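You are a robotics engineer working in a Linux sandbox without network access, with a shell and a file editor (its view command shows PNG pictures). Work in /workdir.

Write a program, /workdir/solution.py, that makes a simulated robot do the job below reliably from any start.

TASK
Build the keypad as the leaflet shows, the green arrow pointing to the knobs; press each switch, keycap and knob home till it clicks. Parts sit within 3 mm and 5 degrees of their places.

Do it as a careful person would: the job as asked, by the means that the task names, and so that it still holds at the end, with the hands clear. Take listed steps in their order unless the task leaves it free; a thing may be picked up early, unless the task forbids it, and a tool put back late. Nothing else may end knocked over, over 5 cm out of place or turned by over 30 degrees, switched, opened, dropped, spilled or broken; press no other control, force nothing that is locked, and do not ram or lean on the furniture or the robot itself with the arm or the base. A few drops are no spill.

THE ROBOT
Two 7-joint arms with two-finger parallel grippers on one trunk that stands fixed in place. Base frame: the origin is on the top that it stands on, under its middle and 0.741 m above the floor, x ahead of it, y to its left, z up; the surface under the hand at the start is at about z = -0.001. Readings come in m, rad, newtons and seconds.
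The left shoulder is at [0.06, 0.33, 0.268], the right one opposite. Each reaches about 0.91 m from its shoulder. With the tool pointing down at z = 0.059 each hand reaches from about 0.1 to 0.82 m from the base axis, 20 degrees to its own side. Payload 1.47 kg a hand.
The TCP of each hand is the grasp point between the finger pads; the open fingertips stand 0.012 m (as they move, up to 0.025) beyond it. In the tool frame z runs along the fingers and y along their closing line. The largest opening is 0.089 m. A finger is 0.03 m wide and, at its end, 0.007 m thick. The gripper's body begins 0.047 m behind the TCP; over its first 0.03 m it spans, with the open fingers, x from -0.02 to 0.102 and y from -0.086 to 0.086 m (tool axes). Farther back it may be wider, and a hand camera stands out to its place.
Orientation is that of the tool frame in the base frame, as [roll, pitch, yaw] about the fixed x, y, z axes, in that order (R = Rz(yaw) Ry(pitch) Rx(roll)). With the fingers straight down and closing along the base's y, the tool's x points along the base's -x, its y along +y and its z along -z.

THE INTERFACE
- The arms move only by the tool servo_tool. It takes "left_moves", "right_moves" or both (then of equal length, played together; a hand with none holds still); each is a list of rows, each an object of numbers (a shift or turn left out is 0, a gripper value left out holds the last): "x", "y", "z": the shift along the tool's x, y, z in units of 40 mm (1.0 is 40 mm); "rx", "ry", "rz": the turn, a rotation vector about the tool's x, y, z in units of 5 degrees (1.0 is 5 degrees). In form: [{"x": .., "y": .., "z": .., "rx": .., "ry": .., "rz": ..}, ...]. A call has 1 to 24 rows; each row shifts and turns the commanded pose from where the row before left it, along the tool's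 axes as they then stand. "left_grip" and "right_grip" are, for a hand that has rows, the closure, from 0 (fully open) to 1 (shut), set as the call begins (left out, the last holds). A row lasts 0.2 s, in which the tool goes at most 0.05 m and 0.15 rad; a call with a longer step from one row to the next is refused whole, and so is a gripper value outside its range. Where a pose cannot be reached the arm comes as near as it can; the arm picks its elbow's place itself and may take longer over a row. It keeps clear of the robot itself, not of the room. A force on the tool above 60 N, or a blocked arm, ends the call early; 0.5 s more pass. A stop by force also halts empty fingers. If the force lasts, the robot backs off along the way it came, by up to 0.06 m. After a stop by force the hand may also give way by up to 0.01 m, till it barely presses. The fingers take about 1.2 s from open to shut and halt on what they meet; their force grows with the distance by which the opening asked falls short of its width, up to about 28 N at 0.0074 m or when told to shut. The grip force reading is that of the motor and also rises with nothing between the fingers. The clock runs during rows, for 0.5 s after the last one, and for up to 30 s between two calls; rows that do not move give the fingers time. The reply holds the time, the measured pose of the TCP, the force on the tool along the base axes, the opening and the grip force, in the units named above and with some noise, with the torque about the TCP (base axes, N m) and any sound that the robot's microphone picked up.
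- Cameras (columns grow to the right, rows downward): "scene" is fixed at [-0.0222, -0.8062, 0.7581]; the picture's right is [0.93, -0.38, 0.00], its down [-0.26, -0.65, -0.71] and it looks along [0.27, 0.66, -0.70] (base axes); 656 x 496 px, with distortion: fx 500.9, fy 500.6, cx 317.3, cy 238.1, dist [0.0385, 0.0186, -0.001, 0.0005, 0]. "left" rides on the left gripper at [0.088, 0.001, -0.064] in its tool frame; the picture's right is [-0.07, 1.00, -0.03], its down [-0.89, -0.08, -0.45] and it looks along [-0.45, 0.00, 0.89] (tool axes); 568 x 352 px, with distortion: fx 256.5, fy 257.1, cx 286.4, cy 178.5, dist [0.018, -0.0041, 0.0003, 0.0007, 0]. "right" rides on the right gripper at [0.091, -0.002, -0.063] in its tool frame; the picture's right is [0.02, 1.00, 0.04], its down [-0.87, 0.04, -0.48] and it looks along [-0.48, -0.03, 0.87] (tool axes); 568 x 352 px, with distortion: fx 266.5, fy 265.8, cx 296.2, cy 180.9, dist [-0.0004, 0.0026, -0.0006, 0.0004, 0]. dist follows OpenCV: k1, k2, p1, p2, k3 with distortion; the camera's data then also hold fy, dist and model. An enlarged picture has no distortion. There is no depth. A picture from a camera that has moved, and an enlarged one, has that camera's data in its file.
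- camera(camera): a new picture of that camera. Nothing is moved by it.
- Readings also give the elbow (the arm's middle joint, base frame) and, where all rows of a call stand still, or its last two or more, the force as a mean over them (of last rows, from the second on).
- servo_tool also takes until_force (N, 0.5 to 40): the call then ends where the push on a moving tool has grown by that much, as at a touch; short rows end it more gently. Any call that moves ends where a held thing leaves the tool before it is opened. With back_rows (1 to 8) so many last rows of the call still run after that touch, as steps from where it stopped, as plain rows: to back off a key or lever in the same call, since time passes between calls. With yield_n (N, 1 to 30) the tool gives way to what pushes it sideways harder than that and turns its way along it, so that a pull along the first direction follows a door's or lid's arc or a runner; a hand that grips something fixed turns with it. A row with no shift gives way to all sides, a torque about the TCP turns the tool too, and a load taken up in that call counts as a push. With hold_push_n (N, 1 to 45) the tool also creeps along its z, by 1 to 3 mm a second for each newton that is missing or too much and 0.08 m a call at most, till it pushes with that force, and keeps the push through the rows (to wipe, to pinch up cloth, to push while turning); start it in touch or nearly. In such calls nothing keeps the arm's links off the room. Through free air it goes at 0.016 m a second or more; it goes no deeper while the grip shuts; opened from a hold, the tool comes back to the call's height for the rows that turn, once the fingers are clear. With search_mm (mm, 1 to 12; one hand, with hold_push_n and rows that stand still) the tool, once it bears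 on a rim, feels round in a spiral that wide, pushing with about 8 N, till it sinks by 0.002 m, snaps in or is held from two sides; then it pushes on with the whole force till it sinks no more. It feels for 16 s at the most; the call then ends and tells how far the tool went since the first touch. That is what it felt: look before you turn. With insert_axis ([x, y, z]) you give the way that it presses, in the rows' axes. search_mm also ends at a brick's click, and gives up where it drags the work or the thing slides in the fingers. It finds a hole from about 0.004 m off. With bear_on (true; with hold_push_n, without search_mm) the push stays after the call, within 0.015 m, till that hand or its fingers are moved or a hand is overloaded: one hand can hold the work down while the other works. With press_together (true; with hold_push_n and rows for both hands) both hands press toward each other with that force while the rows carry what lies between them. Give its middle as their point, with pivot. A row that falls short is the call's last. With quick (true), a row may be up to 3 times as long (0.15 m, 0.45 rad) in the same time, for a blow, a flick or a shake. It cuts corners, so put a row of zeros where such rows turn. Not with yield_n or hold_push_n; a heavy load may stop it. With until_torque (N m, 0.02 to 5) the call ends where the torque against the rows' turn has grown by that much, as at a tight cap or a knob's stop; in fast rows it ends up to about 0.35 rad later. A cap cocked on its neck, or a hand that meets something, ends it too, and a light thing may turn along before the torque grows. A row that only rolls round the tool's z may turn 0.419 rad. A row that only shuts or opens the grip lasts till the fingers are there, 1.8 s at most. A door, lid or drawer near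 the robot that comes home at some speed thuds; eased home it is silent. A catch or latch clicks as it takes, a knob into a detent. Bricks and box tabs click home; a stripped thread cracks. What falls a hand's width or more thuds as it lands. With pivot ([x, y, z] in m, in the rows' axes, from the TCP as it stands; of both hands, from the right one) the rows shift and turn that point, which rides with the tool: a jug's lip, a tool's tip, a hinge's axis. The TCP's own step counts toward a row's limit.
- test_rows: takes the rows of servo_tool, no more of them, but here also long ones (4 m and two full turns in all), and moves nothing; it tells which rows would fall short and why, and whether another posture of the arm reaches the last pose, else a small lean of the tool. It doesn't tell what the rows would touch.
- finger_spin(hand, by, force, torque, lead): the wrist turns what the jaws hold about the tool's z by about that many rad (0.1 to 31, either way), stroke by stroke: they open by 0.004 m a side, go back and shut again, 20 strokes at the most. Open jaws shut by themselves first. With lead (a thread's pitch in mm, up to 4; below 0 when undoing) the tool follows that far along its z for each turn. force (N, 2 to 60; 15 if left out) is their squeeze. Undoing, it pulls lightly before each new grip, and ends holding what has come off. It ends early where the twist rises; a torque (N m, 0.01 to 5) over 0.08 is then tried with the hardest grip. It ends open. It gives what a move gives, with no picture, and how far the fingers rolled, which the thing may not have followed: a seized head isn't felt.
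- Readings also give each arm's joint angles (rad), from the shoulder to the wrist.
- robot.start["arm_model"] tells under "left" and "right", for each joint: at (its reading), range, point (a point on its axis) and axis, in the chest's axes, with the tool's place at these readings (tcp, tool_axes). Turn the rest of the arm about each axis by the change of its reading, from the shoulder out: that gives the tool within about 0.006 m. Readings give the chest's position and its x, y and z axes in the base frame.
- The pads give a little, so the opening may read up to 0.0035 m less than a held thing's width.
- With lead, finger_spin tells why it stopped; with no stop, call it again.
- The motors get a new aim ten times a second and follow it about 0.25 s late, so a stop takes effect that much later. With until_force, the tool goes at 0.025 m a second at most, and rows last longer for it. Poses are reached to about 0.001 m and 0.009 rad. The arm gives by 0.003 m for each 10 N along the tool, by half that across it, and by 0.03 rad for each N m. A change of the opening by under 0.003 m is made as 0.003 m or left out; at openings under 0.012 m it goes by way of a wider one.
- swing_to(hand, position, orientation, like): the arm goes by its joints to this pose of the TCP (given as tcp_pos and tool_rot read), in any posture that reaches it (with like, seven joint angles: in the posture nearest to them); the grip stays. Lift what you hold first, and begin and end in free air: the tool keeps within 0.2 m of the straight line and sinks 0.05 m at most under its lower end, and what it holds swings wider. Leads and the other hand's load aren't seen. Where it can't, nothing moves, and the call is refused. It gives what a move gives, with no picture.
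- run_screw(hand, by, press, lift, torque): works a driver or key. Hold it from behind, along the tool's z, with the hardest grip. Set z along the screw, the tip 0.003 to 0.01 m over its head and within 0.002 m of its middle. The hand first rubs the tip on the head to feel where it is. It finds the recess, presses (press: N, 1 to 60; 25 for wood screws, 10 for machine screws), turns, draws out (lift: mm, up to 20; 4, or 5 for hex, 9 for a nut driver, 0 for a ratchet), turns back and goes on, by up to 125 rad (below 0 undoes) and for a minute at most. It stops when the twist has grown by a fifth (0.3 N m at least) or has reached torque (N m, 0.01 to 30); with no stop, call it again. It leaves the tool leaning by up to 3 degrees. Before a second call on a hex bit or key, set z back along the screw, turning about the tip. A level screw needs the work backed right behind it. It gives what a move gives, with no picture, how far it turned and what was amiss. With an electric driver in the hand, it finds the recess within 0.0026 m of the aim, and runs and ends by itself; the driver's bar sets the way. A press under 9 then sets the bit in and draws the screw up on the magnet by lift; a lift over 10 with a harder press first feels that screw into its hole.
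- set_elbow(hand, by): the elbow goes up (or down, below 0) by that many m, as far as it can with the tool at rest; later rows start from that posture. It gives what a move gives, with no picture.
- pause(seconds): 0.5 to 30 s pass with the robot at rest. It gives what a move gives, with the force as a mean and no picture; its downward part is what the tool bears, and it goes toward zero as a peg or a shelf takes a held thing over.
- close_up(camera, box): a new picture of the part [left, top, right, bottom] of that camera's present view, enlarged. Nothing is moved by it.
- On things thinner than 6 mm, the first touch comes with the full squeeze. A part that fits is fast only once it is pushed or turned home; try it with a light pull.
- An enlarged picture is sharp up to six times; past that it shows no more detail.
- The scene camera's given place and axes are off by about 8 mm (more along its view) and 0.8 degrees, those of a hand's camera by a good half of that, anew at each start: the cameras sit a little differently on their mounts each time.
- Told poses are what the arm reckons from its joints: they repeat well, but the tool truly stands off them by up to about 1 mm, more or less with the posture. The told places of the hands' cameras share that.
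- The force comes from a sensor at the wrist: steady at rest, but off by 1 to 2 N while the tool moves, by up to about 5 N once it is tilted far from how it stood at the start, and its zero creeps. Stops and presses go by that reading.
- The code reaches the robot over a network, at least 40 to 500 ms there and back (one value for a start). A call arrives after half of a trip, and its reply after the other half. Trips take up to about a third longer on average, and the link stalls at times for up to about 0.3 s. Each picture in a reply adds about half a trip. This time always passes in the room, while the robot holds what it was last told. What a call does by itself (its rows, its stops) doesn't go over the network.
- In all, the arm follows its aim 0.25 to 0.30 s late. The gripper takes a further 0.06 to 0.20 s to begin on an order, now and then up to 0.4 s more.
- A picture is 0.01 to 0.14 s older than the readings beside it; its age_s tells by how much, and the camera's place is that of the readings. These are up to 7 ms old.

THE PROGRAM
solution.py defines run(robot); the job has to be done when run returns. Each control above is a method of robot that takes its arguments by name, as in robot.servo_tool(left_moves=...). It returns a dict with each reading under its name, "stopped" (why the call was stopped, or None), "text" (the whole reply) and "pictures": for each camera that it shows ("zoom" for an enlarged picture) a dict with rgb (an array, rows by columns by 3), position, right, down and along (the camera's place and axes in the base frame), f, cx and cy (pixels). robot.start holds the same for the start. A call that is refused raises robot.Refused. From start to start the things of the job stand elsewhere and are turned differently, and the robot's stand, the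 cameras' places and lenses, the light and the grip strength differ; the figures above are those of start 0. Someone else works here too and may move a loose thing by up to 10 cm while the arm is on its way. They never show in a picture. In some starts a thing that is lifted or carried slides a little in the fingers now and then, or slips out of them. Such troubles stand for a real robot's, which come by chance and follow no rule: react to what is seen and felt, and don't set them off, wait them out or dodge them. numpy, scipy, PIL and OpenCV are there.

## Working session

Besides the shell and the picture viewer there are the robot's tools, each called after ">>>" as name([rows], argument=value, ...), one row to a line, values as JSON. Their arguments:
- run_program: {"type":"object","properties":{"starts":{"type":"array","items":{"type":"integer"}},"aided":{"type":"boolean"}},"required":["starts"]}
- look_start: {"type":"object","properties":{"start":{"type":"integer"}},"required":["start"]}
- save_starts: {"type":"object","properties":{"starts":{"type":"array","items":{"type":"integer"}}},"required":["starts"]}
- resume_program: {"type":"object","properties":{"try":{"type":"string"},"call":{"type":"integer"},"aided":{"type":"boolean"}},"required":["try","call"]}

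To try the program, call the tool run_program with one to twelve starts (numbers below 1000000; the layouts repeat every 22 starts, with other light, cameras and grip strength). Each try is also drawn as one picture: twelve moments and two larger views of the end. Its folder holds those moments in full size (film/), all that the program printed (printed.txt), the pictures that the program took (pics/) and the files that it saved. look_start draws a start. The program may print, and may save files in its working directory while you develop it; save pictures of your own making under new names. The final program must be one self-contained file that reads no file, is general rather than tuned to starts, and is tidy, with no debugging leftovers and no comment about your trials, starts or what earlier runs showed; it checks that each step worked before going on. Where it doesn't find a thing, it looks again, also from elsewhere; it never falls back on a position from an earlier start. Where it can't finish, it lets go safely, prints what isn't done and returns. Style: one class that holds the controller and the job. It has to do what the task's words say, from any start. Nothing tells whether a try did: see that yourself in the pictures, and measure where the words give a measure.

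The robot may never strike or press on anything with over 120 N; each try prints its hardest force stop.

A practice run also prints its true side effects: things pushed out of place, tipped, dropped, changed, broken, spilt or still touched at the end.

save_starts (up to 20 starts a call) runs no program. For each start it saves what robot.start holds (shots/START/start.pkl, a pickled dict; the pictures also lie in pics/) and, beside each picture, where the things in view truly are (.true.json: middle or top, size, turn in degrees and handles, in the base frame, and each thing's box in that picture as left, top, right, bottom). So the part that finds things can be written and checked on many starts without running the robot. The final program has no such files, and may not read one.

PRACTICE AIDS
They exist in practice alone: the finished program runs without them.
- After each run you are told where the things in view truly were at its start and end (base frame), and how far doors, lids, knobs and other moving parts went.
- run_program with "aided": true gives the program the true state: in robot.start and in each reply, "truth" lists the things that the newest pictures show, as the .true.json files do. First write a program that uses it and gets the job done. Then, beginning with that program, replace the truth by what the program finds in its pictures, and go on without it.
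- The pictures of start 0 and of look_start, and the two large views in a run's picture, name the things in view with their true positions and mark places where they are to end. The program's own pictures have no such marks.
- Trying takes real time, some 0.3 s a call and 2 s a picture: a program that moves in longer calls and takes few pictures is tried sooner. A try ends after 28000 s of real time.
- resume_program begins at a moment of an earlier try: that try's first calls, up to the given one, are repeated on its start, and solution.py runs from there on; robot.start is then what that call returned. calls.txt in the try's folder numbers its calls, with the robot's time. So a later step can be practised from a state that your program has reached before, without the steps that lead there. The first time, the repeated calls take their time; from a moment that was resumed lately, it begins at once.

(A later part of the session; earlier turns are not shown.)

```bash
cd /workdir; ls runs | tail -8; for d in runs/027*; do echo == $d; grep -h "GOAL\|HALFWAY\|ERR\|REFUSED" $d/log.txt | cut -c1-220; done
```

```text
026_start316
026_start317
026_start318
026_start319
027_start108
027_start27
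027_start309
027_start315
== runs/027_start108
GOAL left 58.3 133.2 119.5 81.1 0.0 True
GOAL right 288.7 42.6 134.6 -105.6 0.0 True
GOAL right 110.3 148.0 104.5 -110.6 0.0 True
  # go_halfway HALFWAY left off 0.13
GOAL left 112.3 -197.3 130.0 107.6 0.0 True
GOAL left 176.4 -37.9 115.8 89.9 0.0 True
GOAL left 192.2 480.2 113.7 -112.6 0.0 True
GOAL right 346.3 -30.7 120.8 -153.9 0.0 True
GOAL left 452.0 251.4 192.5 151.7 0.0 True
  # go_halfway HALFWAY left off 0.05
GOAL left 397.8 121.3 101.7 150.2 0.0 True
GOAL right 131.2 169.9 177.3 -86.0 0.0 False
GOAL right 87.3 190.6 97.9 -77.7 0.0 False
  # go_halfway HALFWAY left off 0.04
  # go_halfway HALFWAY left off 0.10
  # go_halfway HALFWAY left off 0.05
GOAL left 120.6 35.3 121.1 105.8 0.0 True
  # go_halfway HALFWAY left off 0.01
GOAL left 539.9 433.1 86.2 -175.8 0.0 True
  # go_halfway HALFWAY right off 0.01
  # go_halfway HALFWAY right off 0.32
  # go_halfway HALFWAY right off 0.56
  # go_halfway HALFWAY right off 0.56
GOAL right 475.8 -141.2 137.8 -151.8 0.0 False
GOAL right 482.2 131.3 163.5 -137.5 0.0 True
  # go_halfway HALFWAY left off 0.02
GOAL left 531.4 -49.4 119.9 144.1 0.0 True
GOAL left 279.3 -151.4 145.0 90.3 0.0 True
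GOAL left 30.7 -124.3 72.5 89.7 0.0 False
GOAL right 227.5 38.5 111.9 -97.1 0.0 True
GOAL left 307.5 -49.4 128.6 152.6 0.0 True
  # go_halfway HALFWAY left off 0.01
GOAL left 523.2 414.1 152.9 169.0 0.0 True
GOAL right 21.0 111.1 163.1 -103.7 0.0 True
  # go_halfway HALFWAY left off 0.02
GOAL left 144.3 -26.9 186.7 107.6 0.0 True
GOAL right 370.8 155.0 133.6 -124.3 0.0 True
GOAL right 0.5 123.4 93.5 -64.5 0.0 True
  # go_halfway HALFWAY left off 0.31
GOAL left 117.6 -91.0 101.2 111.9 0.0 True
GOAL right 497.1 231.8 104.1 -152.3 0.0 True
GOAL left 57.2 -156.4 141.1 115.8 0.0 True
GOAL right 31.4 203.2 171.2 -92.5 0.0 False
GOAL right 520.6 118.6 158.8 -149.1 0.0 True
GOAL left 442.7 393.5 153.5 -169.4 0.0 True
GOAL left 394.8 379.8 89.9 -177.0 0.0 True
GOAL right 246.5 224.2 164.2 -85.3 0.0 True
GOAL right 192.1 190.2 78.4 -143.1 0.0 True
  # go_halfway HALFWAY left off 0.04
GOAL left 293.0 -249.1 171.7 120.1 0.0 True
GOAL right 148.3 35.7 101.7 -135.1 0.0 True
  # go_halfway HALFWAY right off 0.43
  # go_halfway HALFWAY right off 0.77
  # go_halfway HALFWAY right off 0.77
  # go_halfway HALFWAY right off 0.77
GOAL right 424.2 -23.3 101.9 -139.1 0.0 False
  # go_halfway HALFWAY left off 0.01
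  # go_halfway HALFWAY left off 0.04
  # go_halfway HALFWAY left off 0.02
  # go_halfway HALFWAY left off 0.02
GOAL left 16.0 -53.2 164.5 92.0 0.0 False
GOAL right 470.1 78.8 131.6 -141.3 0.0 True
GOAL left 420.9 -4.7 159.6 124.4 0.0 True
== runs/027_start27
GOAL left 486.5 -183.3 72.8 117.4 0.0 True
  # go_halfway HALFWAY right off 0.03
GOAL right 143.4 -108.6 139.3 -123.1 0.0 True
GOAL right 157.0 109.3 178.7 -101.1 0.0 True
GOAL left 195.0 -83.3 118.0 117.7 0.0 True
GOAL left 432.5 42.2 153.1 117.7 0.0 True
GOAL left 536.8 -180.3 85.3 149.4 0.0 True
GOAL right 279.4 290.7 190.6 -121.9 0.0 True
GOAL left 254.0 -139.0 107.6 125.9 0.0 True
GOAL left 196.0 -353.9 138.5 78.4 0.0 True
GOAL right 131.2 169.9 177.3 -86.0 0.0 True
GOAL right 361.6 -59.9 112.2 -142.9 0.0 True
GOAL left 120.6 35.3 121.1 105.8 0.0 True
GOAL left 423.9 -147.0 105.3 105.7 0.0 True
GOAL right 252.5 282.6 181.0 -152.3 0.0 True
  # go_halfway HALFWAY right off 0.00
GOAL right 547.7 -447.5 92.4 -173.5 0.0 True
GOAL left 310.3 55.7 103.8 131.8 0.0 True
  # go_halfway HALFWAY left off 0.03
  # go_halfway HALFWAY left off 0.02
  # go_halfway HALFWAY left off 0.11
  # go_halfway HALFWAY left off 0.13
GOAL left 101.8 -87.7 147.1 103.4 0.0 False
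GOAL left 181.1 -271.0 106.0 94.6 0.0 True
  # go_halfway HALFWAY right off 0.01
  # go_halfway HALFWAY right off 0.01
  # go_halfway HALFWAY right off 0.05
  # go_halfway HALFWAY right off 0.06
GOAL right 549.6 -280.2 144.6 -178.3 0.0 False
GOAL left 307.5 -49.4 128.6 152.6 0.0 True
GOAL left 163.1 -73.0 177.8 81.9 0.0 True
GOAL right 131.5 49.6 107.5 -93.1 0.0 True
GOAL left 144.3 -26.9 186.7 107.6 0.0 True
  # go_halfway HALFWAY right off 0.05
  # go_halfway HALFWAY right off 0.01
  # go_halfway HALFWAY right off 0.01
  # go_halfway HALFWAY right off 0.01
GOAL right 205.8 50.2 99.9 -116.7 0.0 False
GOAL right 182.7 88.9 195.1 -96.0 0.0 True
GOAL left 183.3 -101.4 147.1 141.9 0.0 True
GOAL right 375.2 164.5 152.7 -148.6 0.0 True
GOAL left 150.3 -214.1 96.2 95.4 0.0 True
GOAL right 197.8 -162.4 160.5 -136.2 0.0 True
GOAL right 236.3 163.9 177.3 -92.0 0.0 True
GOAL left 243.4 -285.8 88.8 96.0 0.0 True
GOAL left 201.2 -18.9 138.1 116.6 0.0 True
GOAL right 273.8 -208.6 101.7 -163.7 0.0 True
  # go_halfway HALFWAY right off 0.00
GOAL right 246.7 -381.2 157.5 165.5 0.0 True
GOAL left 171.5 -214.7 161.7 87.5 0.0 True
  # go_halfway HALFWAY right off 0.45
GOAL right 148.3 35.7 101.7 -135.1 0.0 True
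  # go_halfway HALFWAY right off 0.37
  # go_halfway HALFWAY right off 0.29
  # go_halfway HALFWAY right off 0.29
  # go_halfway HALFWAY right off 0.29
GOAL right 424.2 -23.3 101.9 -139.1 0.0 False
GOAL left 397.4 -8.0 163.9 143.0 0.0 True
GOAL right 509.8 -319.2 140.6 143.2 0.0 True
GOAL left 420.9 -4.7 159.6 124.4 0.0 True
== runs/027_start309
GOAL left 486.5 -183.3 72.8 117.4 0.0 True
  # go_halfway HALFWAY right off 0.03
GOAL right 143.4 -108.6 139.3 -123.1 0.0 True
GOAL right 157.0 109.3 178.7 -101.1 0.0 True
GOAL left 195.0 -83.3 118.0 117.7 0.0 True
  # go_halfway HALFWAY left off 0.43
GOAL left 519.3 252.6 119.0 134.9 0.0 True
GOAL left 192.2 480.2 113.7 -112.6 0.0 True
GOAL right 279.4 290.7 190.6 -121.9 0.0 True
GOAL left 452.0 251.4 192.5 151.7 0.0 True
  # go_halfway HALFWAY left off 0.04
GOAL left 397.8 121.3 101.7 150.2 0.0 False
GOAL right 230.4 323.4 132.5 -78.7 0.0 True
GOAL right 361.6 -59.9 112.2 -142.9 0.0 True
  # go_halfway HALFWAY left off 0.03
  # go_halfway HALFWAY left off 0.00
  # go_halfway HALFWAY left off 0.00
  # go_halfway HALFWAY left off 0.00
GOAL left 406.0 482.6 77.4 -161.7 0.0 False
  # go_halfway HALFWAY left off 0.03
GOAL left 106.4 -49.6 106.9 100.6 0.0 True
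GOAL right 60.9 39.9 99.2 -82.8 0.0 True
GOAL right 482.2 131.3 163.5 -137.5 0.0 True
GOAL left 531.4 -49.4 119.9 144.1 0.0 True
GOAL left 279.3 -151.4 145.0 90.3 0.0 True
  # go_halfway HALFWAY left off 0.00
GOAL left 30.7 -124.3 72.5 89.7 0.0 False
GOAL right 482.4 -351.3 103.4 173.0 0.0 True
GOAL left 237.9 283.2 187.2 159.3 0.0 True
  # go_halfway HALFWAY left off 0.05
GOAL left 422.3 -248.8 164.6 136.6 0.0 True
  # go_halfway HALFWAY right off 0.03
GOAL right 21.0 111.1 163.1 -103.7 0.0 True
  # go_halfway HALFWAY left off 0.02
  # go_halfway HALFWAY left off 0.07
  # go_halfway HALFWAY left off 0.02
  # go_halfway HALFWAY left off 0.03
GOAL left 144.3 -26.9 186.7 107.6 0.0 False
  # go_halfway HALFWAY right off 0.03
  # go_halfway HALFWAY right off 0.01
  # go_halfway HALFWAY right off 0.00
  # go_halfway HALFWAY right off 0.00
GOAL right 205.8 50.2 99.9 -116.7 0.0 False
GOAL right 182.7 88.9 195.1 -96.0 0.0 True
  # go_halfway HALFWAY left off 0.03
GOAL left 117.6 -91.0 101.2 111.9 0.0 True
GOAL right 497.1 231.8 104.1 -152.3 0.0 True
GOAL left 57.2 -156.4 141.1 115.8 0.0 True
GOAL right 197.8 -162.4 160.5 -136.2 0.0 True
GOAL right 484.2 183.3 93.7 -123.8 0.0 True
GOAL left 217.3 41.6 97.6 134.9 0.0 True
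  # go_halfway HALFWAY left off 0.03
GOAL left 394.8 379.8 89.9 -177.0 0.0 True
GOAL right 273.8 -208.6 101.7 -163.7 0.0 True
  # go_halfway HALFWAY right off 0.00
GOAL right 246.7 -381.2 157.5 165.5 0.0 True
  # go_halfway HALFWAY left off 0.03
  # go_halfway HALFWAY left off 0.01
  # go_halfway HALFWAY left off 0.05
  # go_halfway HALFWAY left off 0.03
GOAL left 237.0 -74.3 150.1 117.8 0.0 False
  # go_halfway HALFWAY right off 0.04
GOAL right 392.8 165.0 105.3 -146.1 0.0 True
GOAL right 424.2 -23.3 101.9 -139.1 0.0 True
  # go_halfway HALFWAY left off 0.01
GOAL left 329.8 236.8 125.8 152.3 0.0 True
  # go_halfway HALFWAY right off 0.52
  # go_halfway HALFWAY right off 0.02
GOAL right 470.1 78.8 131.6 -141.3 0.0 True
GOAL left 262.3 -353.9 80.8 159.0 0.0 True
== runs/027_start315
GOAL right 320.0 -329.0 96.0 0.0 0.0 True
GOAL left 357.0 32.0 324.0 15.0 0.0 True
  # go_halfway HALFWAY left off 0.00
GOAL left 199.7 406.5 74.5 31.0 -30.0 True
GOAL left 103.3 -107.5 100.1 122.8 0.0 True
GOAL right 317.0 305.4 104.7 -78.0 0.0 True
ERR the right hand was short of its aim
  # go_halfway HALFWAY left off 0.04
  # go_halfway HALFWAY left off 0.05
  # go_halfway HALFWAY left off 0.10
  # go_halfway HALFWAY left off 0.10
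GOAL left 195.0 -83.3 118.0 117.7 0.0 False
GOAL left 176.4 -37.9 115.8 89.9 0.0 True
  # go_halfway HALFWAY left off 0.00
  # go_halfway HALFWAY left off 0.02
GOAL left 192.2 480.2 113.7 -112.6 0.0 True
GOAL right 71.1 20.2 78.6 -118.0 0.0 True
GOAL left 452.0 251.4 192.5 151.7 0.0 True
  # go_halfway HALFWAY left off 0.02
  # go_halfway HALFWAY left off 0.01
  # go_halfway HALFWAY left off 0.13
  # go_halfway HALFWAY left off 0.04
GOAL left 397.8 121.3 101.7 150.2 0.0 False
GOAL right 131.2 169.9 177.3 -86.0 0.0 True
GOAL right 361.6 -59.9 112.2 -142.9 0.0 True
  # go_halfway HALFWAY left off 0.07
GOAL left 120.6 35.3 121.1 105.8 0.0 True
GOAL left 423.9 -147.0 105.3 105.7 0.0 False
  # go_halfway HALFWAY right off 0.01
  # go_halfway HALFWAY right off 0.09
GOAL right 475.8 -141.2 137.8 -151.8 0.0 False
GOAL right 301.1 109.4 77.1 -143.6 0.0 False
  # go_halfway HALFWAY left off 0.00
  # go_halfway HALFWAY left off 0.03
  # go_halfway HALFWAY left off 0.01
GOAL left 429.3 144.8 127.1 144.8 0.0 True
  # go_halfway HALFWAY left off 0.04
  # go_halfway HALFWAY left off 0.07
  # go_halfway HALFWAY left off 0.06
  # go_halfway HALFWAY left off 0.05
GOAL left 101.8 -87.7 147.1 103.4 0.0 False
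GOAL left 181.1 -271.0 106.0 94.6 0.0 True
GOAL right 482.4 -351.3 103.4 173.0 0.0 True
  # go_halfway HALFWAY left off 0.03
GOAL left 428.8 337.0 152.0 -144.6 0.0 True
GOAL left 163.1 -73.0 177.8 81.9 0.0 True
GOAL right 131.5 49.6 107.5 -93.1 0.0 True
GOAL left 144.3 -26.9 186.7 107.6 0.0 True
GOAL right 205.8 50.2 99.9 -116.7 0.0 False
GOAL right 527.0 -272.5 170.0 177.5 0.0 True
  # go_halfway HALFWAY left off 0.01
GOAL left 217.9 -22.0 164.9 109.5 0.0 True
  # go_halfway HALFWAY right off 0.05
GOAL right 196.4 -417.7 159.8 175.5 0.0 True
GOAL left 57.2 -156.4 141.1 115.8 0.0 True
  # go_halfway HALFWAY right off 0.02
GOAL right 197.8 -162.4 160.5 -136.2 0.0 True
GOAL right 236.3 163.9 177.3 -92.0 0.0 False
GOAL left 406.4 348.9 111.3 -163.3 0.0 True
GOAL left 394.8 379.8 89.9 -177.0 0.0 True
GOAL right 246.5 224.2 164.2 -85.3 0.0 True
GOAL right 192.1 190.2 78.4 -143.1 0.0 True
GOAL left 237.0 -74.3 150.1 117.8 0.0 False
GOAL right 392.8 165.0 105.3 -146.1 0.0 True
GOAL right 424.2 -23.3 101.9 -139.1 0.0 True
  # go_halfway HALFWAY left off 0.05
  # go_halfway HALFWAY left off 0.05
  # go_halfway HALFWAY left off 0.02
  # go_halfway HALFWAY left off 0.03
GOAL left 16.0 -53.2 164.5 92.0 0.0 False
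GOAL right 359.4 -411.2 83.4 119.0 0.0 True
GOAL left 420.9 -4.7 159.6 124.4 0.0 True
```

```bash
cd /workdir; wc -l src/*.py; cat src/a_head.py src/f_ctrl.py
```

```text
   136 src/a_head.py
    64 src/b_leaflet.py
   249 src/c_shapes.py
   225 src/d_find.py
   259 src/e_arm.py
   384 src/f_ctrl.py
   655 src/g_job.py
  1972 total
"""Builds the keypad: seven switches, then two rows of keycaps as the leaflet shows, then two knobs.

Lengths are in metres in the base frame. The shapes of the parts are given at nominal size and are
multiplied by the scale that is measured on the case.
"""
import contextlib
import itertools
from collections import Counter
from types import SimpleNamespace as Item

import cv2
import numpy as np
from scipy.optimize import least_squares, linear_sum_assignment
from scipy.spatial import ConvexHull
from scipy.spatial.distance import cdist
from scipy.spatial.transform import Rotation

MM = 0.001
UP = np.array([0.0, 0.0, 1.0])
HANDS = ("left", "right")
SQUARE = np.array([(-1.0, -1.0), (1.0, -1.0), (1.0, 1.0), (-1.0, 1.0)])

# The case, in its own frame: origin in the middle of the plate, x toward the knobs.
# The sockets are listed in the order in which the leaflet caps them.
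CASE_HALF = np.array([82, 50]) * MM
CASE_HEIGHT = 24 * MM
SOCKETS = np.array([(26 * k - 48.6, 22) for k in range(3)] + [(26 * k - 61.6, -24) for k in range(4)]) * MM
SHAFTS = np.array([(56, 22), (56, -24)]) * MM
SEATS = np.vstack([SOCKETS, SHAFTS])
COLOURS = ("red", "yellow", "green", "blue", "purple", "white", "black")
TRAY_HEIGHT = 12 * MM
NEEDED = ("switch",) * len(SOCKETS) + COLOURS + ("knob",) * len(SHAFTS)


# ---------------------------------------------------------------- geometry and cameras

def turn(axis, angle):
    return Rotation.from_euler(axis, angle).as_matrix()


def wrap(angle, period=2 * np.pi):
    return (angle + period / 2) % period - period / 2


def norm(vectors):
    return np.linalg.norm(vectors, axis=-1)


def unit(vectors):
    return vectors / np.maximum(norm(vectors), 1e-12)[..., None]


def lifted(points, z):
    """Points of a plane at the height z."""
    points = np.asarray(points, float)[..., :2]
    return np.concatenate([points, np.full(points.shape[:-1] + (1,), z)], -1)


def count_near(places, spot):
    return sum(norm(place - spot) < 10 * MM for place in places)


def make_view(picture, camera):
    """A picture with its camera's data; pixel centres lie on whole numbers."""
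    axes = Rotation.from_matrix([picture["right"], picture["down"], picture["along"]]).as_matrix()
    return Item(rgb=np.ascontiguousarray(picture["rgb"], np.float32), camera=camera, axes=axes, blinds=[],
                position=np.array(picture["position"], float),
                focal=np.array([picture["f"], picture.get("fy", picture["f"])], float),
                centre=np.array([picture["cx"], picture["cy"]], float) - 0.5,
                dist=np.array(picture.get("dist", np.zeros(5)), float))


def remounted(view, mount):
    """The view with its camera shifted by mount[:3] and turned by mount[3:], in its own axes."""
    return Item(**{**vars(view), "position": view.position + mount[:3] @ view.axes,
                   "axes": Rotation.from_rotvec(mount[3:]).as_matrix().T @ view.axes})


def distort(view, flat):
    k1, k2, p1, p2 = view.dist[:4]
    x, y = flat[..., 0], flat[..., 1]
    r2 = np.minimum(x * x + y * y, 3.0)
    gain = 1 + k1 * r2 + k2 * r2 * r2
    return np.stack([x * gain + 2 * p1 * x * y + p2 * (r2 + 2 * x * x),
                     y * gain + p1 * (r2 + 2 * y * y) + 2 * p2 * x * y], -1)


def project(view, points):
    local = (np.asarray(points) - view.position) @ view.axes.T
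    return view.centre + view.focal * distort(view, local[..., :2] / np.maximum(local[..., 2:], 1e-3))


def rays(view, pixels):
    seen = (np.asarray(pixels, float) - view.centre) / view.focal
    flat = seen
    for _ in range(6):
        flat = flat + seen - distort(view, flat)
    return unit(lifted(flat, 1.0) @ view.axes)


def on_level(view, pixels, z):
    """Where the rays through these pixels meet the level plane at z."""
    ray = rays(view, pixels)
    return view.position + ray * ((z - view.position[2]) / np.minimum(ray[..., 2:], -1e-3))


def in_picture(view, pixels, margin=0.0):
    size = np.array(view.rgb.shape[1::-1])
    return ((pixels >= margin) & (pixels <= size - 1 - margin)).all(-1)


def sample(image, pixels):
    """Bilinear samples of an image at an (n, m, 2) array of pixels."""
    return cv2.remap(image, np.ascontiguousarray(pixels, np.float32), None, cv2.INTER_LINEAR,
                     borderMode=cv2.BORDER_REPLICATE)


def dark_quads(grey, levels, min_area, opening):
    """Four-sided dark patches, corners clockwise in the picture, each listed once."""
    found = []
    for level in levels:
        mask = cv2.morphologyEx((grey < level).astype(np.uint8), cv2.MORPH_OPEN,
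                                np.ones((opening, opening), np.uint8))
        for contour in cv2.findContours(mask, cv2.RETR_LIST, cv2.CHAIN_APPROX_NONE)[0]:
            area = -cv2.contourArea(contour, True)
            if area < min_area:
                continue
            hull = cv2.convexHull(contour).astype(np.float32)
            if len(hull) < 4 or area < 0.85 * cv2.contourArea(hull):
                continue
            quad = cv2.approxPolyN(hull, 4).reshape(-1, 2)
            if len(quad) != 4 or area < 0.82 * cv2.contourArea(quad):
                continue
            if all(norm(quad[:, None] - known).min(1).max() > 1.5 for known in found):
                found.append(quad)
    return found


# ---------------------------------------------------------------- the controller and the job

TRAVEL_HEIGHT = 0.072
# How high over a part's foot the fingertips take it, and how wide it is there.
GRIP_HEIGHT = {"switch": 8.6 * MM, "knob": 3.5 * MM, **dict.fromkeys(COLOURS, 2 * MM)}
GRIP_WIDTH = {"switch": 13.8 * MM, "knob": 21.9 * MM, **dict.fromkeys(COLOURS, 18 * MM)}
# Ways to take a standing part: the hand's tilt in degrees, how many mm the fingertips are ahead of it, and a cost.
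GRASPS = [(0, 0, 0.0), (0, 7, 1.5), (0, -7, 1.5), (0, 11, 2.5), (0, -11, 2.5), (20, 9.5, 1.0), (-20, -9.5, 1.0),
          (-25, -10, 1.3), (-25, -2, 2.3), (-30, -6, 2.6), (-30, -1, 3.0), (-30, 3, 4.0),
          (40, 11.3, 2.1), (52, 10, 2.7), (52, 6, 3.7), (52, 2, 4.5)]
# A part that is taken with more tilt than this is set down elsewhere and taken anew.
MOST_TILT = np.radians(27)
# A part that is nearer than this to its home has found the way in.
ENTERED = 2.6 * MM
# The hand tips a fallen part by this much before it sets it down; the part drops the rest of the way onto its foot.
RIGHTING = np.radians(80)


class KeypadJob:
    """Drives the robot through the job.

    A step that doesn't work out raises RuntimeError and is tried again. A search in vain raises LookupError.
    """

    def __init__(self, robot):
        self.robot = robot
        self.readings = dict(robot.start)
        self.first_views = {name: make_view(picture, name) for name, picture in robot.start["pictures"].items()}
        self.lens = {hand: self.in_tool_frame(self.first_views[hand], *self.frame(hand)) for hand in HANDS}
        self.mount = {name: np.zeros(6) for name in self.first_views}
        self.random = np.random.default_rng(0)
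        self.clicks = 0
        self.table = -0.005
        self.scale = 0.96
        self.white = np.ones(3)
        self.leaflet = self.walls = self.colours = self.case = None
        self.calibrations = {}
        self.held = dict.fromkeys(HANDS)
        self.failed_poses = {hand: [] for hand in HANDS}
        self.failed_seats = Counter()
        self.parts = []
        self.bare_spots = []
        self.letdowns = []
        self.blockages = []
        self.snags = np.zeros((0, 3))
        self.trace = None
        self.vain_searches = 0
        self.stacks = [["hole"] for _ in SOCKETS] + [["shaft"] for _ in SHAFTS]

    # ------------------------------------------------------------ moving

    def frame(self, hand):
        """The measured TCP and tool axes."""
        return (np.array(self.readings[hand + "_tcp_pos"]),
                Rotation.from_euler("xyz", self.readings[hand + "_tool_rot"]).as_matrix())

    def pose(self, hand):
        return pose_of(*self.frame(hand))

    def gap(self, hand):
        return self.readings[hand + "_finger_gap"]

    def force(self, hand):
        return np.array(self.readings[hand + "_force"])

    def joints(self, hand):
        return np.array(self.readings[hand + "_joint angles"])

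    def balls(self, hand):
        return arm_balls(hand, self.joints(hand))

    def servo(self, hand, rows, opening=None, **options):
        """Runs rows of the tool's servo. Returns whether a touch that was asked for ended them."""
        grip = {} if opening is None else {hand + "_grip": 1 - opening / FULL_OPENING}
        for batch in np.array_split(rows, -(-len(rows) // 24)):
            start = self.pose(hand)[:3]
            reply = self.robot.servo_tool(**{hand + "_moves": list(batch)}, **grip, **options)
            self.readings.update(reply)
            self.clicks += any(line.startswith("heard") and ("snap" in line or "click" in line)
                               for line in reply["text"].splitlines())
            if self.held[hand] and (self.gap(hand) < 5 * MM or "left the tool" in (reply["stopped"] or "")):
                # The loss is felt late, so the part lies some way back.
                back = start - self.pose(hand)[:3]
                self.held[hand], self.trace = None, self.pose(hand)[:3] + min(norm(back), 0.09) * unit(back)
                raise RuntimeError(f"a part slipped out of the {hand} hand")
            if reply["stopped"] and options:
                return True
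            if reply["stopped"] or "out of reach" in reply["text"]:
                raise RuntimeError(f"the {hand} hand was {reply['stopped'] or 'short of its aim'}")
        return False

    def move(self, hand, *path, step=0.045, rest=1, **options):
        """Goes through these poses on straight lines, then rests for so many rows."""
        start = self.pose(hand)
        start[3] = path[0][3] - wrap(path[0][3] - start[3])
        frames = list(zip(*tool_frames(steps_along([start, *path], step, 0.14))))
        return self.servo(hand, rows_through(self.frame(hand), frames) + [{}] * rest, **options)

    def feel(self, hand, goal, slow, pace=1.5 * MM):
        """Goes straight to a pose, the last stretch at this pace for each row. Returns whether a touch stopped it."""
        way = wrap(goal - self.pose(hand))
        length = norm(way[:3])
        left = np.arange(0, min(slow, length - MM) + 0.1 * MM, pace)[:0:-1]
        path = [goal - way * rest / length for rest in left]
        return self.move(hand, *path, goal, step=5 * MM, rest=0, until_force=4.0)

    def shift(self, hand, by, times=1, **options):
        """Shifts the tool by a vector, without a turn."""
        tcp, axes = self.frame(hand)
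        return self.servo(hand, rows_through((tcp, axes), [(tcp + by, axes)]) * times, **options)

    def settle(self, hand, goal, tolerance):
        """Trims the pose till it is this near the goal along each axis, or as near as a few tries get it."""
        for gain in 1.0, 0.7, 0.5:
            error = goal[:3] - self.pose(hand)[:3]
            if (abs(error) < tolerance).all():
                break
            self.shift(hand, gain * error)

    def above(self, pose):
        """Where the hand hovers over a low pose. Beside a pedestal, which bulges out above, that is farther out."""
        height = self.table + TRAVEL_HEIGHT + FINGER_HALF * abs(np.sin(pose[4]))
        outward = min((lifted(pose[:3] - shoulder, 0) for shoulder in SHOULDER.values()), key=norm)
        slant = np.clip((0.15 - norm(outward)) / 0.04, 0, 1) * np.clip(1.5 * unit(outward) @ heading(pose[3]), -1, 1)
        return pose_at(pose[:3] + slant * max(height - pose[2], 0) * heading(pose[3]), height, *pose[3:])

    def rise(self, hand):
        if self.pose(hand)[2] < self.above(self.pose(hand))[2] - 5 * MM:
            self.move(hand, self.above(self.pose(hand)), step=0.02)

    def get_clear(self, hand):
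        """Lifts a hand that a failed step has left low, aslant if the robot itself is in the way."""
        start = self.pose(hand)
        over = self.above(start)
        if start[2] < over[2] - 5 * MM:
            goals = [over, *self.best_first(hand, over + np.pad(0.04 * circle(8), [(0, 0), (0, 3)]))]
            goal = next((goal for goal in goals if self.in_reach(hand, np.linspace(start, goal, 5))), over)
            self.move(hand, goal, step=0.02)

    def set_opening(self, hand, opening):
        self.servo(hand, [{}, {}], opening)

    def judge(self, hand, joints):
        """For each posture, the room that it has to spare, and a cost for coming near anything or a joint's end."""
        balls = arm_balls(hand, joints)
        normals, offsets = self.walls
        room = (np.minimum(leaflet_gap(self.leaflet, balls), (offsets - balls @ normals.T).min(2)) - RADII).min(1)
        over_work = balls[..., 2] - self.table - 0.012
        if self.calibrations:
            over_work = np.minimum(over_work, norm(np.maximum(abs(on_body(self.case, balls)) - (*CASE_HALF, 0.02), 0)))
        own = body_gap(balls)
        cost = (60 * np.maximum(0.035 - room, 0) + 30 * np.maximum(0.025 - own, 0) + 250 * np.maximum(0.006 - own, 0)
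                + 8 * np.maximum(abs(joints) - JOINT_LIMITS + 0.2, 0).sum(1)
                + 3 * np.maximum(1.0 - joints[:, 3], 0) + 4 * np.clip(0.4 - joints[:, 5], 0, 0.8))
        return np.min([room - 3 * MM, (over_work - RADII)[:, :FINGER_BALL].min(1) - 3 * MM, own + 6 * MM], axis=0), cost

    def pose_costs(self, hand, poses):
        """How ill each pose suits the hand. Poses like one that has failed cost more."""
        joints, awkward = likely_joints(hand, poses)
        spare, costs = self.judge(hand, joints)
        for failed in self.failed_poses[hand]:
            costs += 2.5 * (abs(wrap(poses - failed)) < (0.02, 0.02, np.inf, 0.25, 0.15)).all(-1)
        return np.where(spare < 0, np.inf, costs + awkward)

    def effort(self, hand, poses):
        """The cost of each pose and of the way there."""
        way = wrap(poses - self.pose(hand))
        return self.pose_costs(hand, poses) + 0.3 * norm(way[:, :3]) + 0.08 * abs(way[:, 3])

    def best_first(self, hand, poses, extra=0.0):
        """The poses that the hand may take, the easiest first."""
        costs = self.effort(hand, poses) + extra
        return poses[np.argsort(costs)[:np.isfinite(costs).sum()]]

    def in_reach(self, hand, path):
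        """Asks the robot whether the hand can follow this path from where it is."""
        poses = steps_along(path, 0.2, 0.9)
        rows = rows_through(self.frame(hand), list(zip(*tool_frames(poses))))
        try:
            return "would fall short" not in self.robot.test_rows(**{hand + "_moves": rows})["text"]
        except self.robot.Refused:
            return False

    def routes(self, hand, stops):
        """Paths through these poses on which the arm keeps clear of the room and of its joints' ends, best first.

        Each goes to the first stop by way of a middle pose, on the straight line or off it.
        """
        start, joints = self.pose(hand), self.joints(hand)
        short_turn = wrap(stops[0][3] - start[3])
        paths = []
        for swing in short_turn, short_turn - np.copysign(2 * np.pi, short_turn):
            ends = np.array(stops) + (0, 0, 0, start[3] + swing - stops[0][3], 0)
            spread = np.linspace(0, 1, 60)[:, None]
            shares = 0.5 + self.random.uniform(-0.5, 0.5, (60, 4))[:, [0, 0, 1, 2, 3]] * (spread > 0)
            detours = self.random.normal(0, 1, (60, 5)) * (0.15, 0.15, 0.08, 0.7, 0.15) * spread
            detours[:, 2] = np.maximum(detours[:, 2], 0)
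            paths += [[start, via, *ends] for via in start + shares * (ends[0] - start) + detours]
        paths = np.array(paths)
        legs = [np.linspace(paths[:, k], paths[:, k + 1], 13 if k < 2 else 5, axis=1) for k in range(len(stops) + 1)]
        poses = np.concatenate([paths[:, :1]] + [leg[:, 1:] for leg in legs], axis=1)
        postures = tracked_joints(hand, joints, poses)
        flat = postures.reshape(-1, 7)
        spare, costs = (np.reshape(values, poses.shape[:2]) for values in self.judge(hand, flat))
        apart = arms_gaps(arm_balls(hand, flat), self.balls(other(hand))).min(1).reshape(spare.shape)
        spare, costs = np.minimum(spare, apart), costs + 60 * np.maximum(0.03 - apart, 0)
        rows = np.maximum(norm(np.diff(paths[..., :3], axis=1)) / 0.045, norm(np.diff(paths[..., 3:], axis=1)) / 0.14)
        drift = postures[:, -1] - likely_joints(hand, stops[-1])[0]
        totals = 0.05 * rows.sum(1) + costs.max(1) + 3 * costs.mean(1) + 0.5 * norm(drift)
        # An arm that begins too near something may stay so only while it sets out.
        least = min(spare[0, 0] - 2 * MM, 0) * (np.arange(poses.shape[1]) < 8)
        sound = ((spare >= least).all(1) & (abs(drift[:, 6]) < 2.0) & (abs(np.diff(postures, axis=1)) < 0.9).all((1, 2))
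                 & (abs(postures) < np.maximum(JOINT_LIMITS, abs(joints) + 0.005)).all((1, 2)))
        return paths[sound][np.argsort(totals[sound])]

    def route(self, hand, stops):
        """A path to the first of these poses, from which the others are in reach; or None."""
        return next((list(path[:3]) for path in self.routes(hand, stops)[:7:3] if self.in_reach(hand, path)), None)

    def follow(self, hand, path, opening=None):
        """Goes along a path and comes to rest. The elbow sags to one side over many moves, so it is lifted again."""
        self.move(hand, *steps_along(path, 1.0, 2.5), rest=2, opening=opening)
        upright, awkward = likely_joints(hand, self.pose(hand))
        sag = np.subtract(*arm_frames(hand, [upright[0], self.joints(hand)])[0][3])
        if np.isfinite(awkward[0]) and norm(sag) > 0.07 and sag[2] > 0.015:
            with contextlib.suppress(self.robot.Refused):
                self.readings.update(self.robot.set_elbow(hand=hand, by=round(float(sag[2]) - 0.002, 3)))

    def go_to_any(self, hand, poses):
        """Goes to the first of these poses to which a route leads. Returns whether it did."""
        path = next(filter(None, (self.route(hand, [pose]) for pose in poses)), None)
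        if path:
            self.follow(hand, path)
        return bool(path)

    def go_halfway(self, hand, goal):
        """If no route leads to a free pose, goes about halfway and sets the arm upright. Returns whether it did."""
        ends = np.vstack([self.joints(hand), likely_joints(hand, goal)[0]])
        if arms_gaps(arm_balls(hand, ends[1]), self.balls(other(hand))).min() < 0 or len(self.routes(hand, [goal])):
            return False
        spots = waiting_poses(hand, self.table)
        shares = cdist(likely_joints(hand, spots)[0], ends).max(1) / (norm(ends[1] - ends[0]) + 0.01)
        if not self.go_to_any(hand, self.best_first(hand, spots, 5 * shares)[:12]):
            return False
        self.readings.update(self.robot.swing_to(
            hand=hand, position=self.readings[hand + "_tcp_pos"], orientation=self.readings[hand + "_tool_rot"],
            like=likely_joints(hand, self.pose(hand))[0][0].tolist()))
        return True

    def park(self, hand, needed):
        """Takes an arm farther from the postures that the other one needs, if it is in their way."""
        def hindrance(joints):
            gaps = arms_gaps(arm_balls(hand, joints), needed)
            return 20 * np.maximum(0.2 - gaps[:, ELBOW_BALL:].min(1), 0) + 80 * np.maximum(0.04 - gaps.min(1), 0)

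        if arms_gaps(self.balls(hand), needed).min() > 0.04:
            return
        spots = waiting_poses(hand, self.table)
        costs = hindrance(likely_joints(hand, spots)[0])
        costs[costs >= hindrance(self.joints(hand)) - 0.3] = np.inf
        self.go_to_any(hand, self.best_first(hand, spots, costs)[:6])

    def travel(self, hand, *stops, opening=None):
        """Goes to the first pose if all are in reach from there, and comes to rest. Returns whether it did."""
        if not np.isfinite(self.pose_costs(hand, np.array(stops))).all():
            return False
        way = steps_along([self.pose(hand), *stops], 0.08, 10)
        self.park(other(hand), arm_balls(hand, likely_joints(hand, way)[0]))
        self.failed_poses[hand].append(stops[-1])
        for _ in range(4):
            path = self.route(hand, stops)
            if path:
                self.follow(hand, path, opening)
                self.failed_poses[hand].pop()
                return True
            if not self.go_halfway(hand, stops[0]):
                break
        return False

    # ------------------------------------------------------------ looking

    @staticmethod
    def in_tool_frame(view, tcp, axes):
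        return Item(**{**vars(view), "position": (view.position - tcp) @ axes, "axes": view.axes @ axes})

    def view_from(self, hand, tcp, axes):
        """The geometry of the hand's camera with the tool in this frame."""
        lens = remounted(self.lens[hand], self.mount[hand])
        return Item(**{**vars(lens), "position": tcp + axes @ lens.position, "axes": lens.axes @ axes.T,
                       "blinds": fingers(tcp, axes, 0.02)})

    def look(self, camera, at=None, radius=0.02):
        """A picture of all that the camera sees, or an enlarged one of the surroundings of a point."""
        wide = self.view_from(camera, *self.frame(camera)) if camera in HANDS else self.first_views[camera]
        size = np.array(wide.rgb.shape[1::-1])
        half, middle = size / 2, size / 2
        if at is not None:
            depth = max((at - wide.position) @ wide.axes[2], 0.02)
            half = half * np.clip(radius * wide.focal[1] / depth / half[1], 1 / 6, 1)
            middle = np.clip(project(wide, at), half, size - half)
        box = np.r_[middle - half, middle + half].round().astype(int).tolist()
        told = make_view(self.robot.close_up(camera=camera, box=box)["pictures"]["zoom"], camera)
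        told.rgb = (told.rgb / self.white).astype(np.float32)
        if camera in HANDS:
            told.blinds = fingers(*self.frame(camera), self.gap(camera))
        view = remounted(told, self.mount[camera])
        view.told = told
        return view

    def look_around(self):
        """Yields sets of views: those of the start, then new ones as the hands turn round where they are.

        The room isn't known yet, so only such moves are made as leave the upper arms all but still.
        """
        yield list(self.first_views.values())
        starts = {hand: (self.pose(hand), self.joints(hand), self.balls(hand)) for hand in HANDS}
        for roll, hand in itertools.product(np.radians([30, 75, 120, 165, 210, 255]), HANDS):
            start, joints, balls = starts[hand]
            for lift in 0.08, 0.04, 0.0:
                goal = start + (0, 0, lift, roll * np.sign(joints[6]) * JOINT_SIGNS[hand][6], 0)
                path = [self.pose(hand), self.pose(hand) + wrap(goal - self.pose(hand))]
                postures = tracked_joints(hand, self.joints(hand), steps_along(path, 0.045, 0.14)[None])[0]
                swept = arm_balls(hand, postures)
                if (norm(swept - balls)[:, :FOREARM_BALL].max() < 0.02 + 0.015 * roll
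                        and (abs(postures[-1]) < JOINT_LIMITS).all()
                        and arms_gaps(swept, self.balls(other(hand))).min() > 0 and self.in_reach(hand, path)):
                    self.move(hand, path[1], rest=2)
                    yield [self.look(hand), self.look("scene")]
                    break

    def read_leaflet(self):
        """Finds the leaflet's plan; takes from it the order of the caps, the room's layout and the light's colour."""
        for views in self.look_around():
            panels = [find_panel(self.look(glimpse.view.camera, radius=0.09,
                                           at=on_level(glimpse.view, glimpse.corners.mean(0), PANEL_PLACE[2])))
                      for glimpse in filter(None, map(find_panel, views))]
            panels = sorted(filter(None, panels), key=lambda panel: panel.misfit)
            if panels:
                self.colours = panels[0].colours
                grey = np.mean([panel.grey for panel in panels], axis=0)
                self.white = grey / grey.mean()
                self.leaflet = locate_leaflet(panels)
                self.walls = likely_walls(self.leaflet, np.vstack([self.balls(hand) for hand in HANDS]))
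                return
        raise LookupError("the leaflet is nowhere to be seen")

    def sight(self, view, points):
        """Which of these points the view shows well, with nothing of the robot in front of them."""
        line = points - view.position
        seen = (in_picture(view, project(view, points), 18) & (norm(line) < 0.48) & (unit(line)[:, 2] < -0.55)
                & ~hidden(view.position, points, view.blinds))
        between = view.position + line[:, None] * np.linspace(0.3, 1, 12)[:, None]
        seen &= np.minimum(leaflet_gap(self.leaflet, between), rods_gap(between)).min(1) > 0
        idle = self.balls(other(view.camera))[0, WRIST_BALL:]
        return seen & ((norm(between[:, ::2, None] - idle) - RADII[WRIST_BALL:]).min((1, 2)) > 0.01)

    def survey(self, hands=HANDS, focus=None):
        """Yields views from one place after another, each showing what has so far been seen least.

        The surroundings of the focus come first, and from several sides.
        """
        grid = np.array(list(itertools.product(np.arange(-0.62, 0.64, 0.04), np.arange(-0.54, 0.15, 0.04), [0])))
        cells = lifted(self.leaflet.origin + grid @ self.leaflet.axes.T, self.table)
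        interest = np.exp(-0.5 * norm((grid[:, :2] - (0, -0.18)) / (0.3, 0.17)) ** 2) * (cells[:, 0] > -0.03)
        if focus is not None:
            interest += 500 * np.exp(-0.5 * (norm((cells - focus)[:, :2]) / 0.07) ** 2)
        spots, sights = [], []
        for hand in hands:
            draws = self.random.uniform((0.22, -1.7, -2.4), (0.6, 1.7, 2.4), (400, 3))
            poses = np.array([pose_at(SHOULDER[hand] + reach * heading(bearing), self.table + 0.2, bearing + roll)
                              for reach, bearing, roll in draws])
            for pose in poses[self.pose_costs(hand, poses) < 0.5][:100]:
                spots.append((hand, pose))
                sights.append(self.sight(self.view_from(hand, *next(zip(*tool_frames(pose)))), cells))
        for _ in range(min(len(spots), 16)):
            best = np.argmax(sights @ interest)
            sights.pop(best)
            hand, pose = spots.pop(best)
            if self.travel(hand, pose, opening=None if self.held[hand] else 0.0):
                view = self.look(hand)
                interest[self.sight(view, cells)] *= 0.12
                yield view
```

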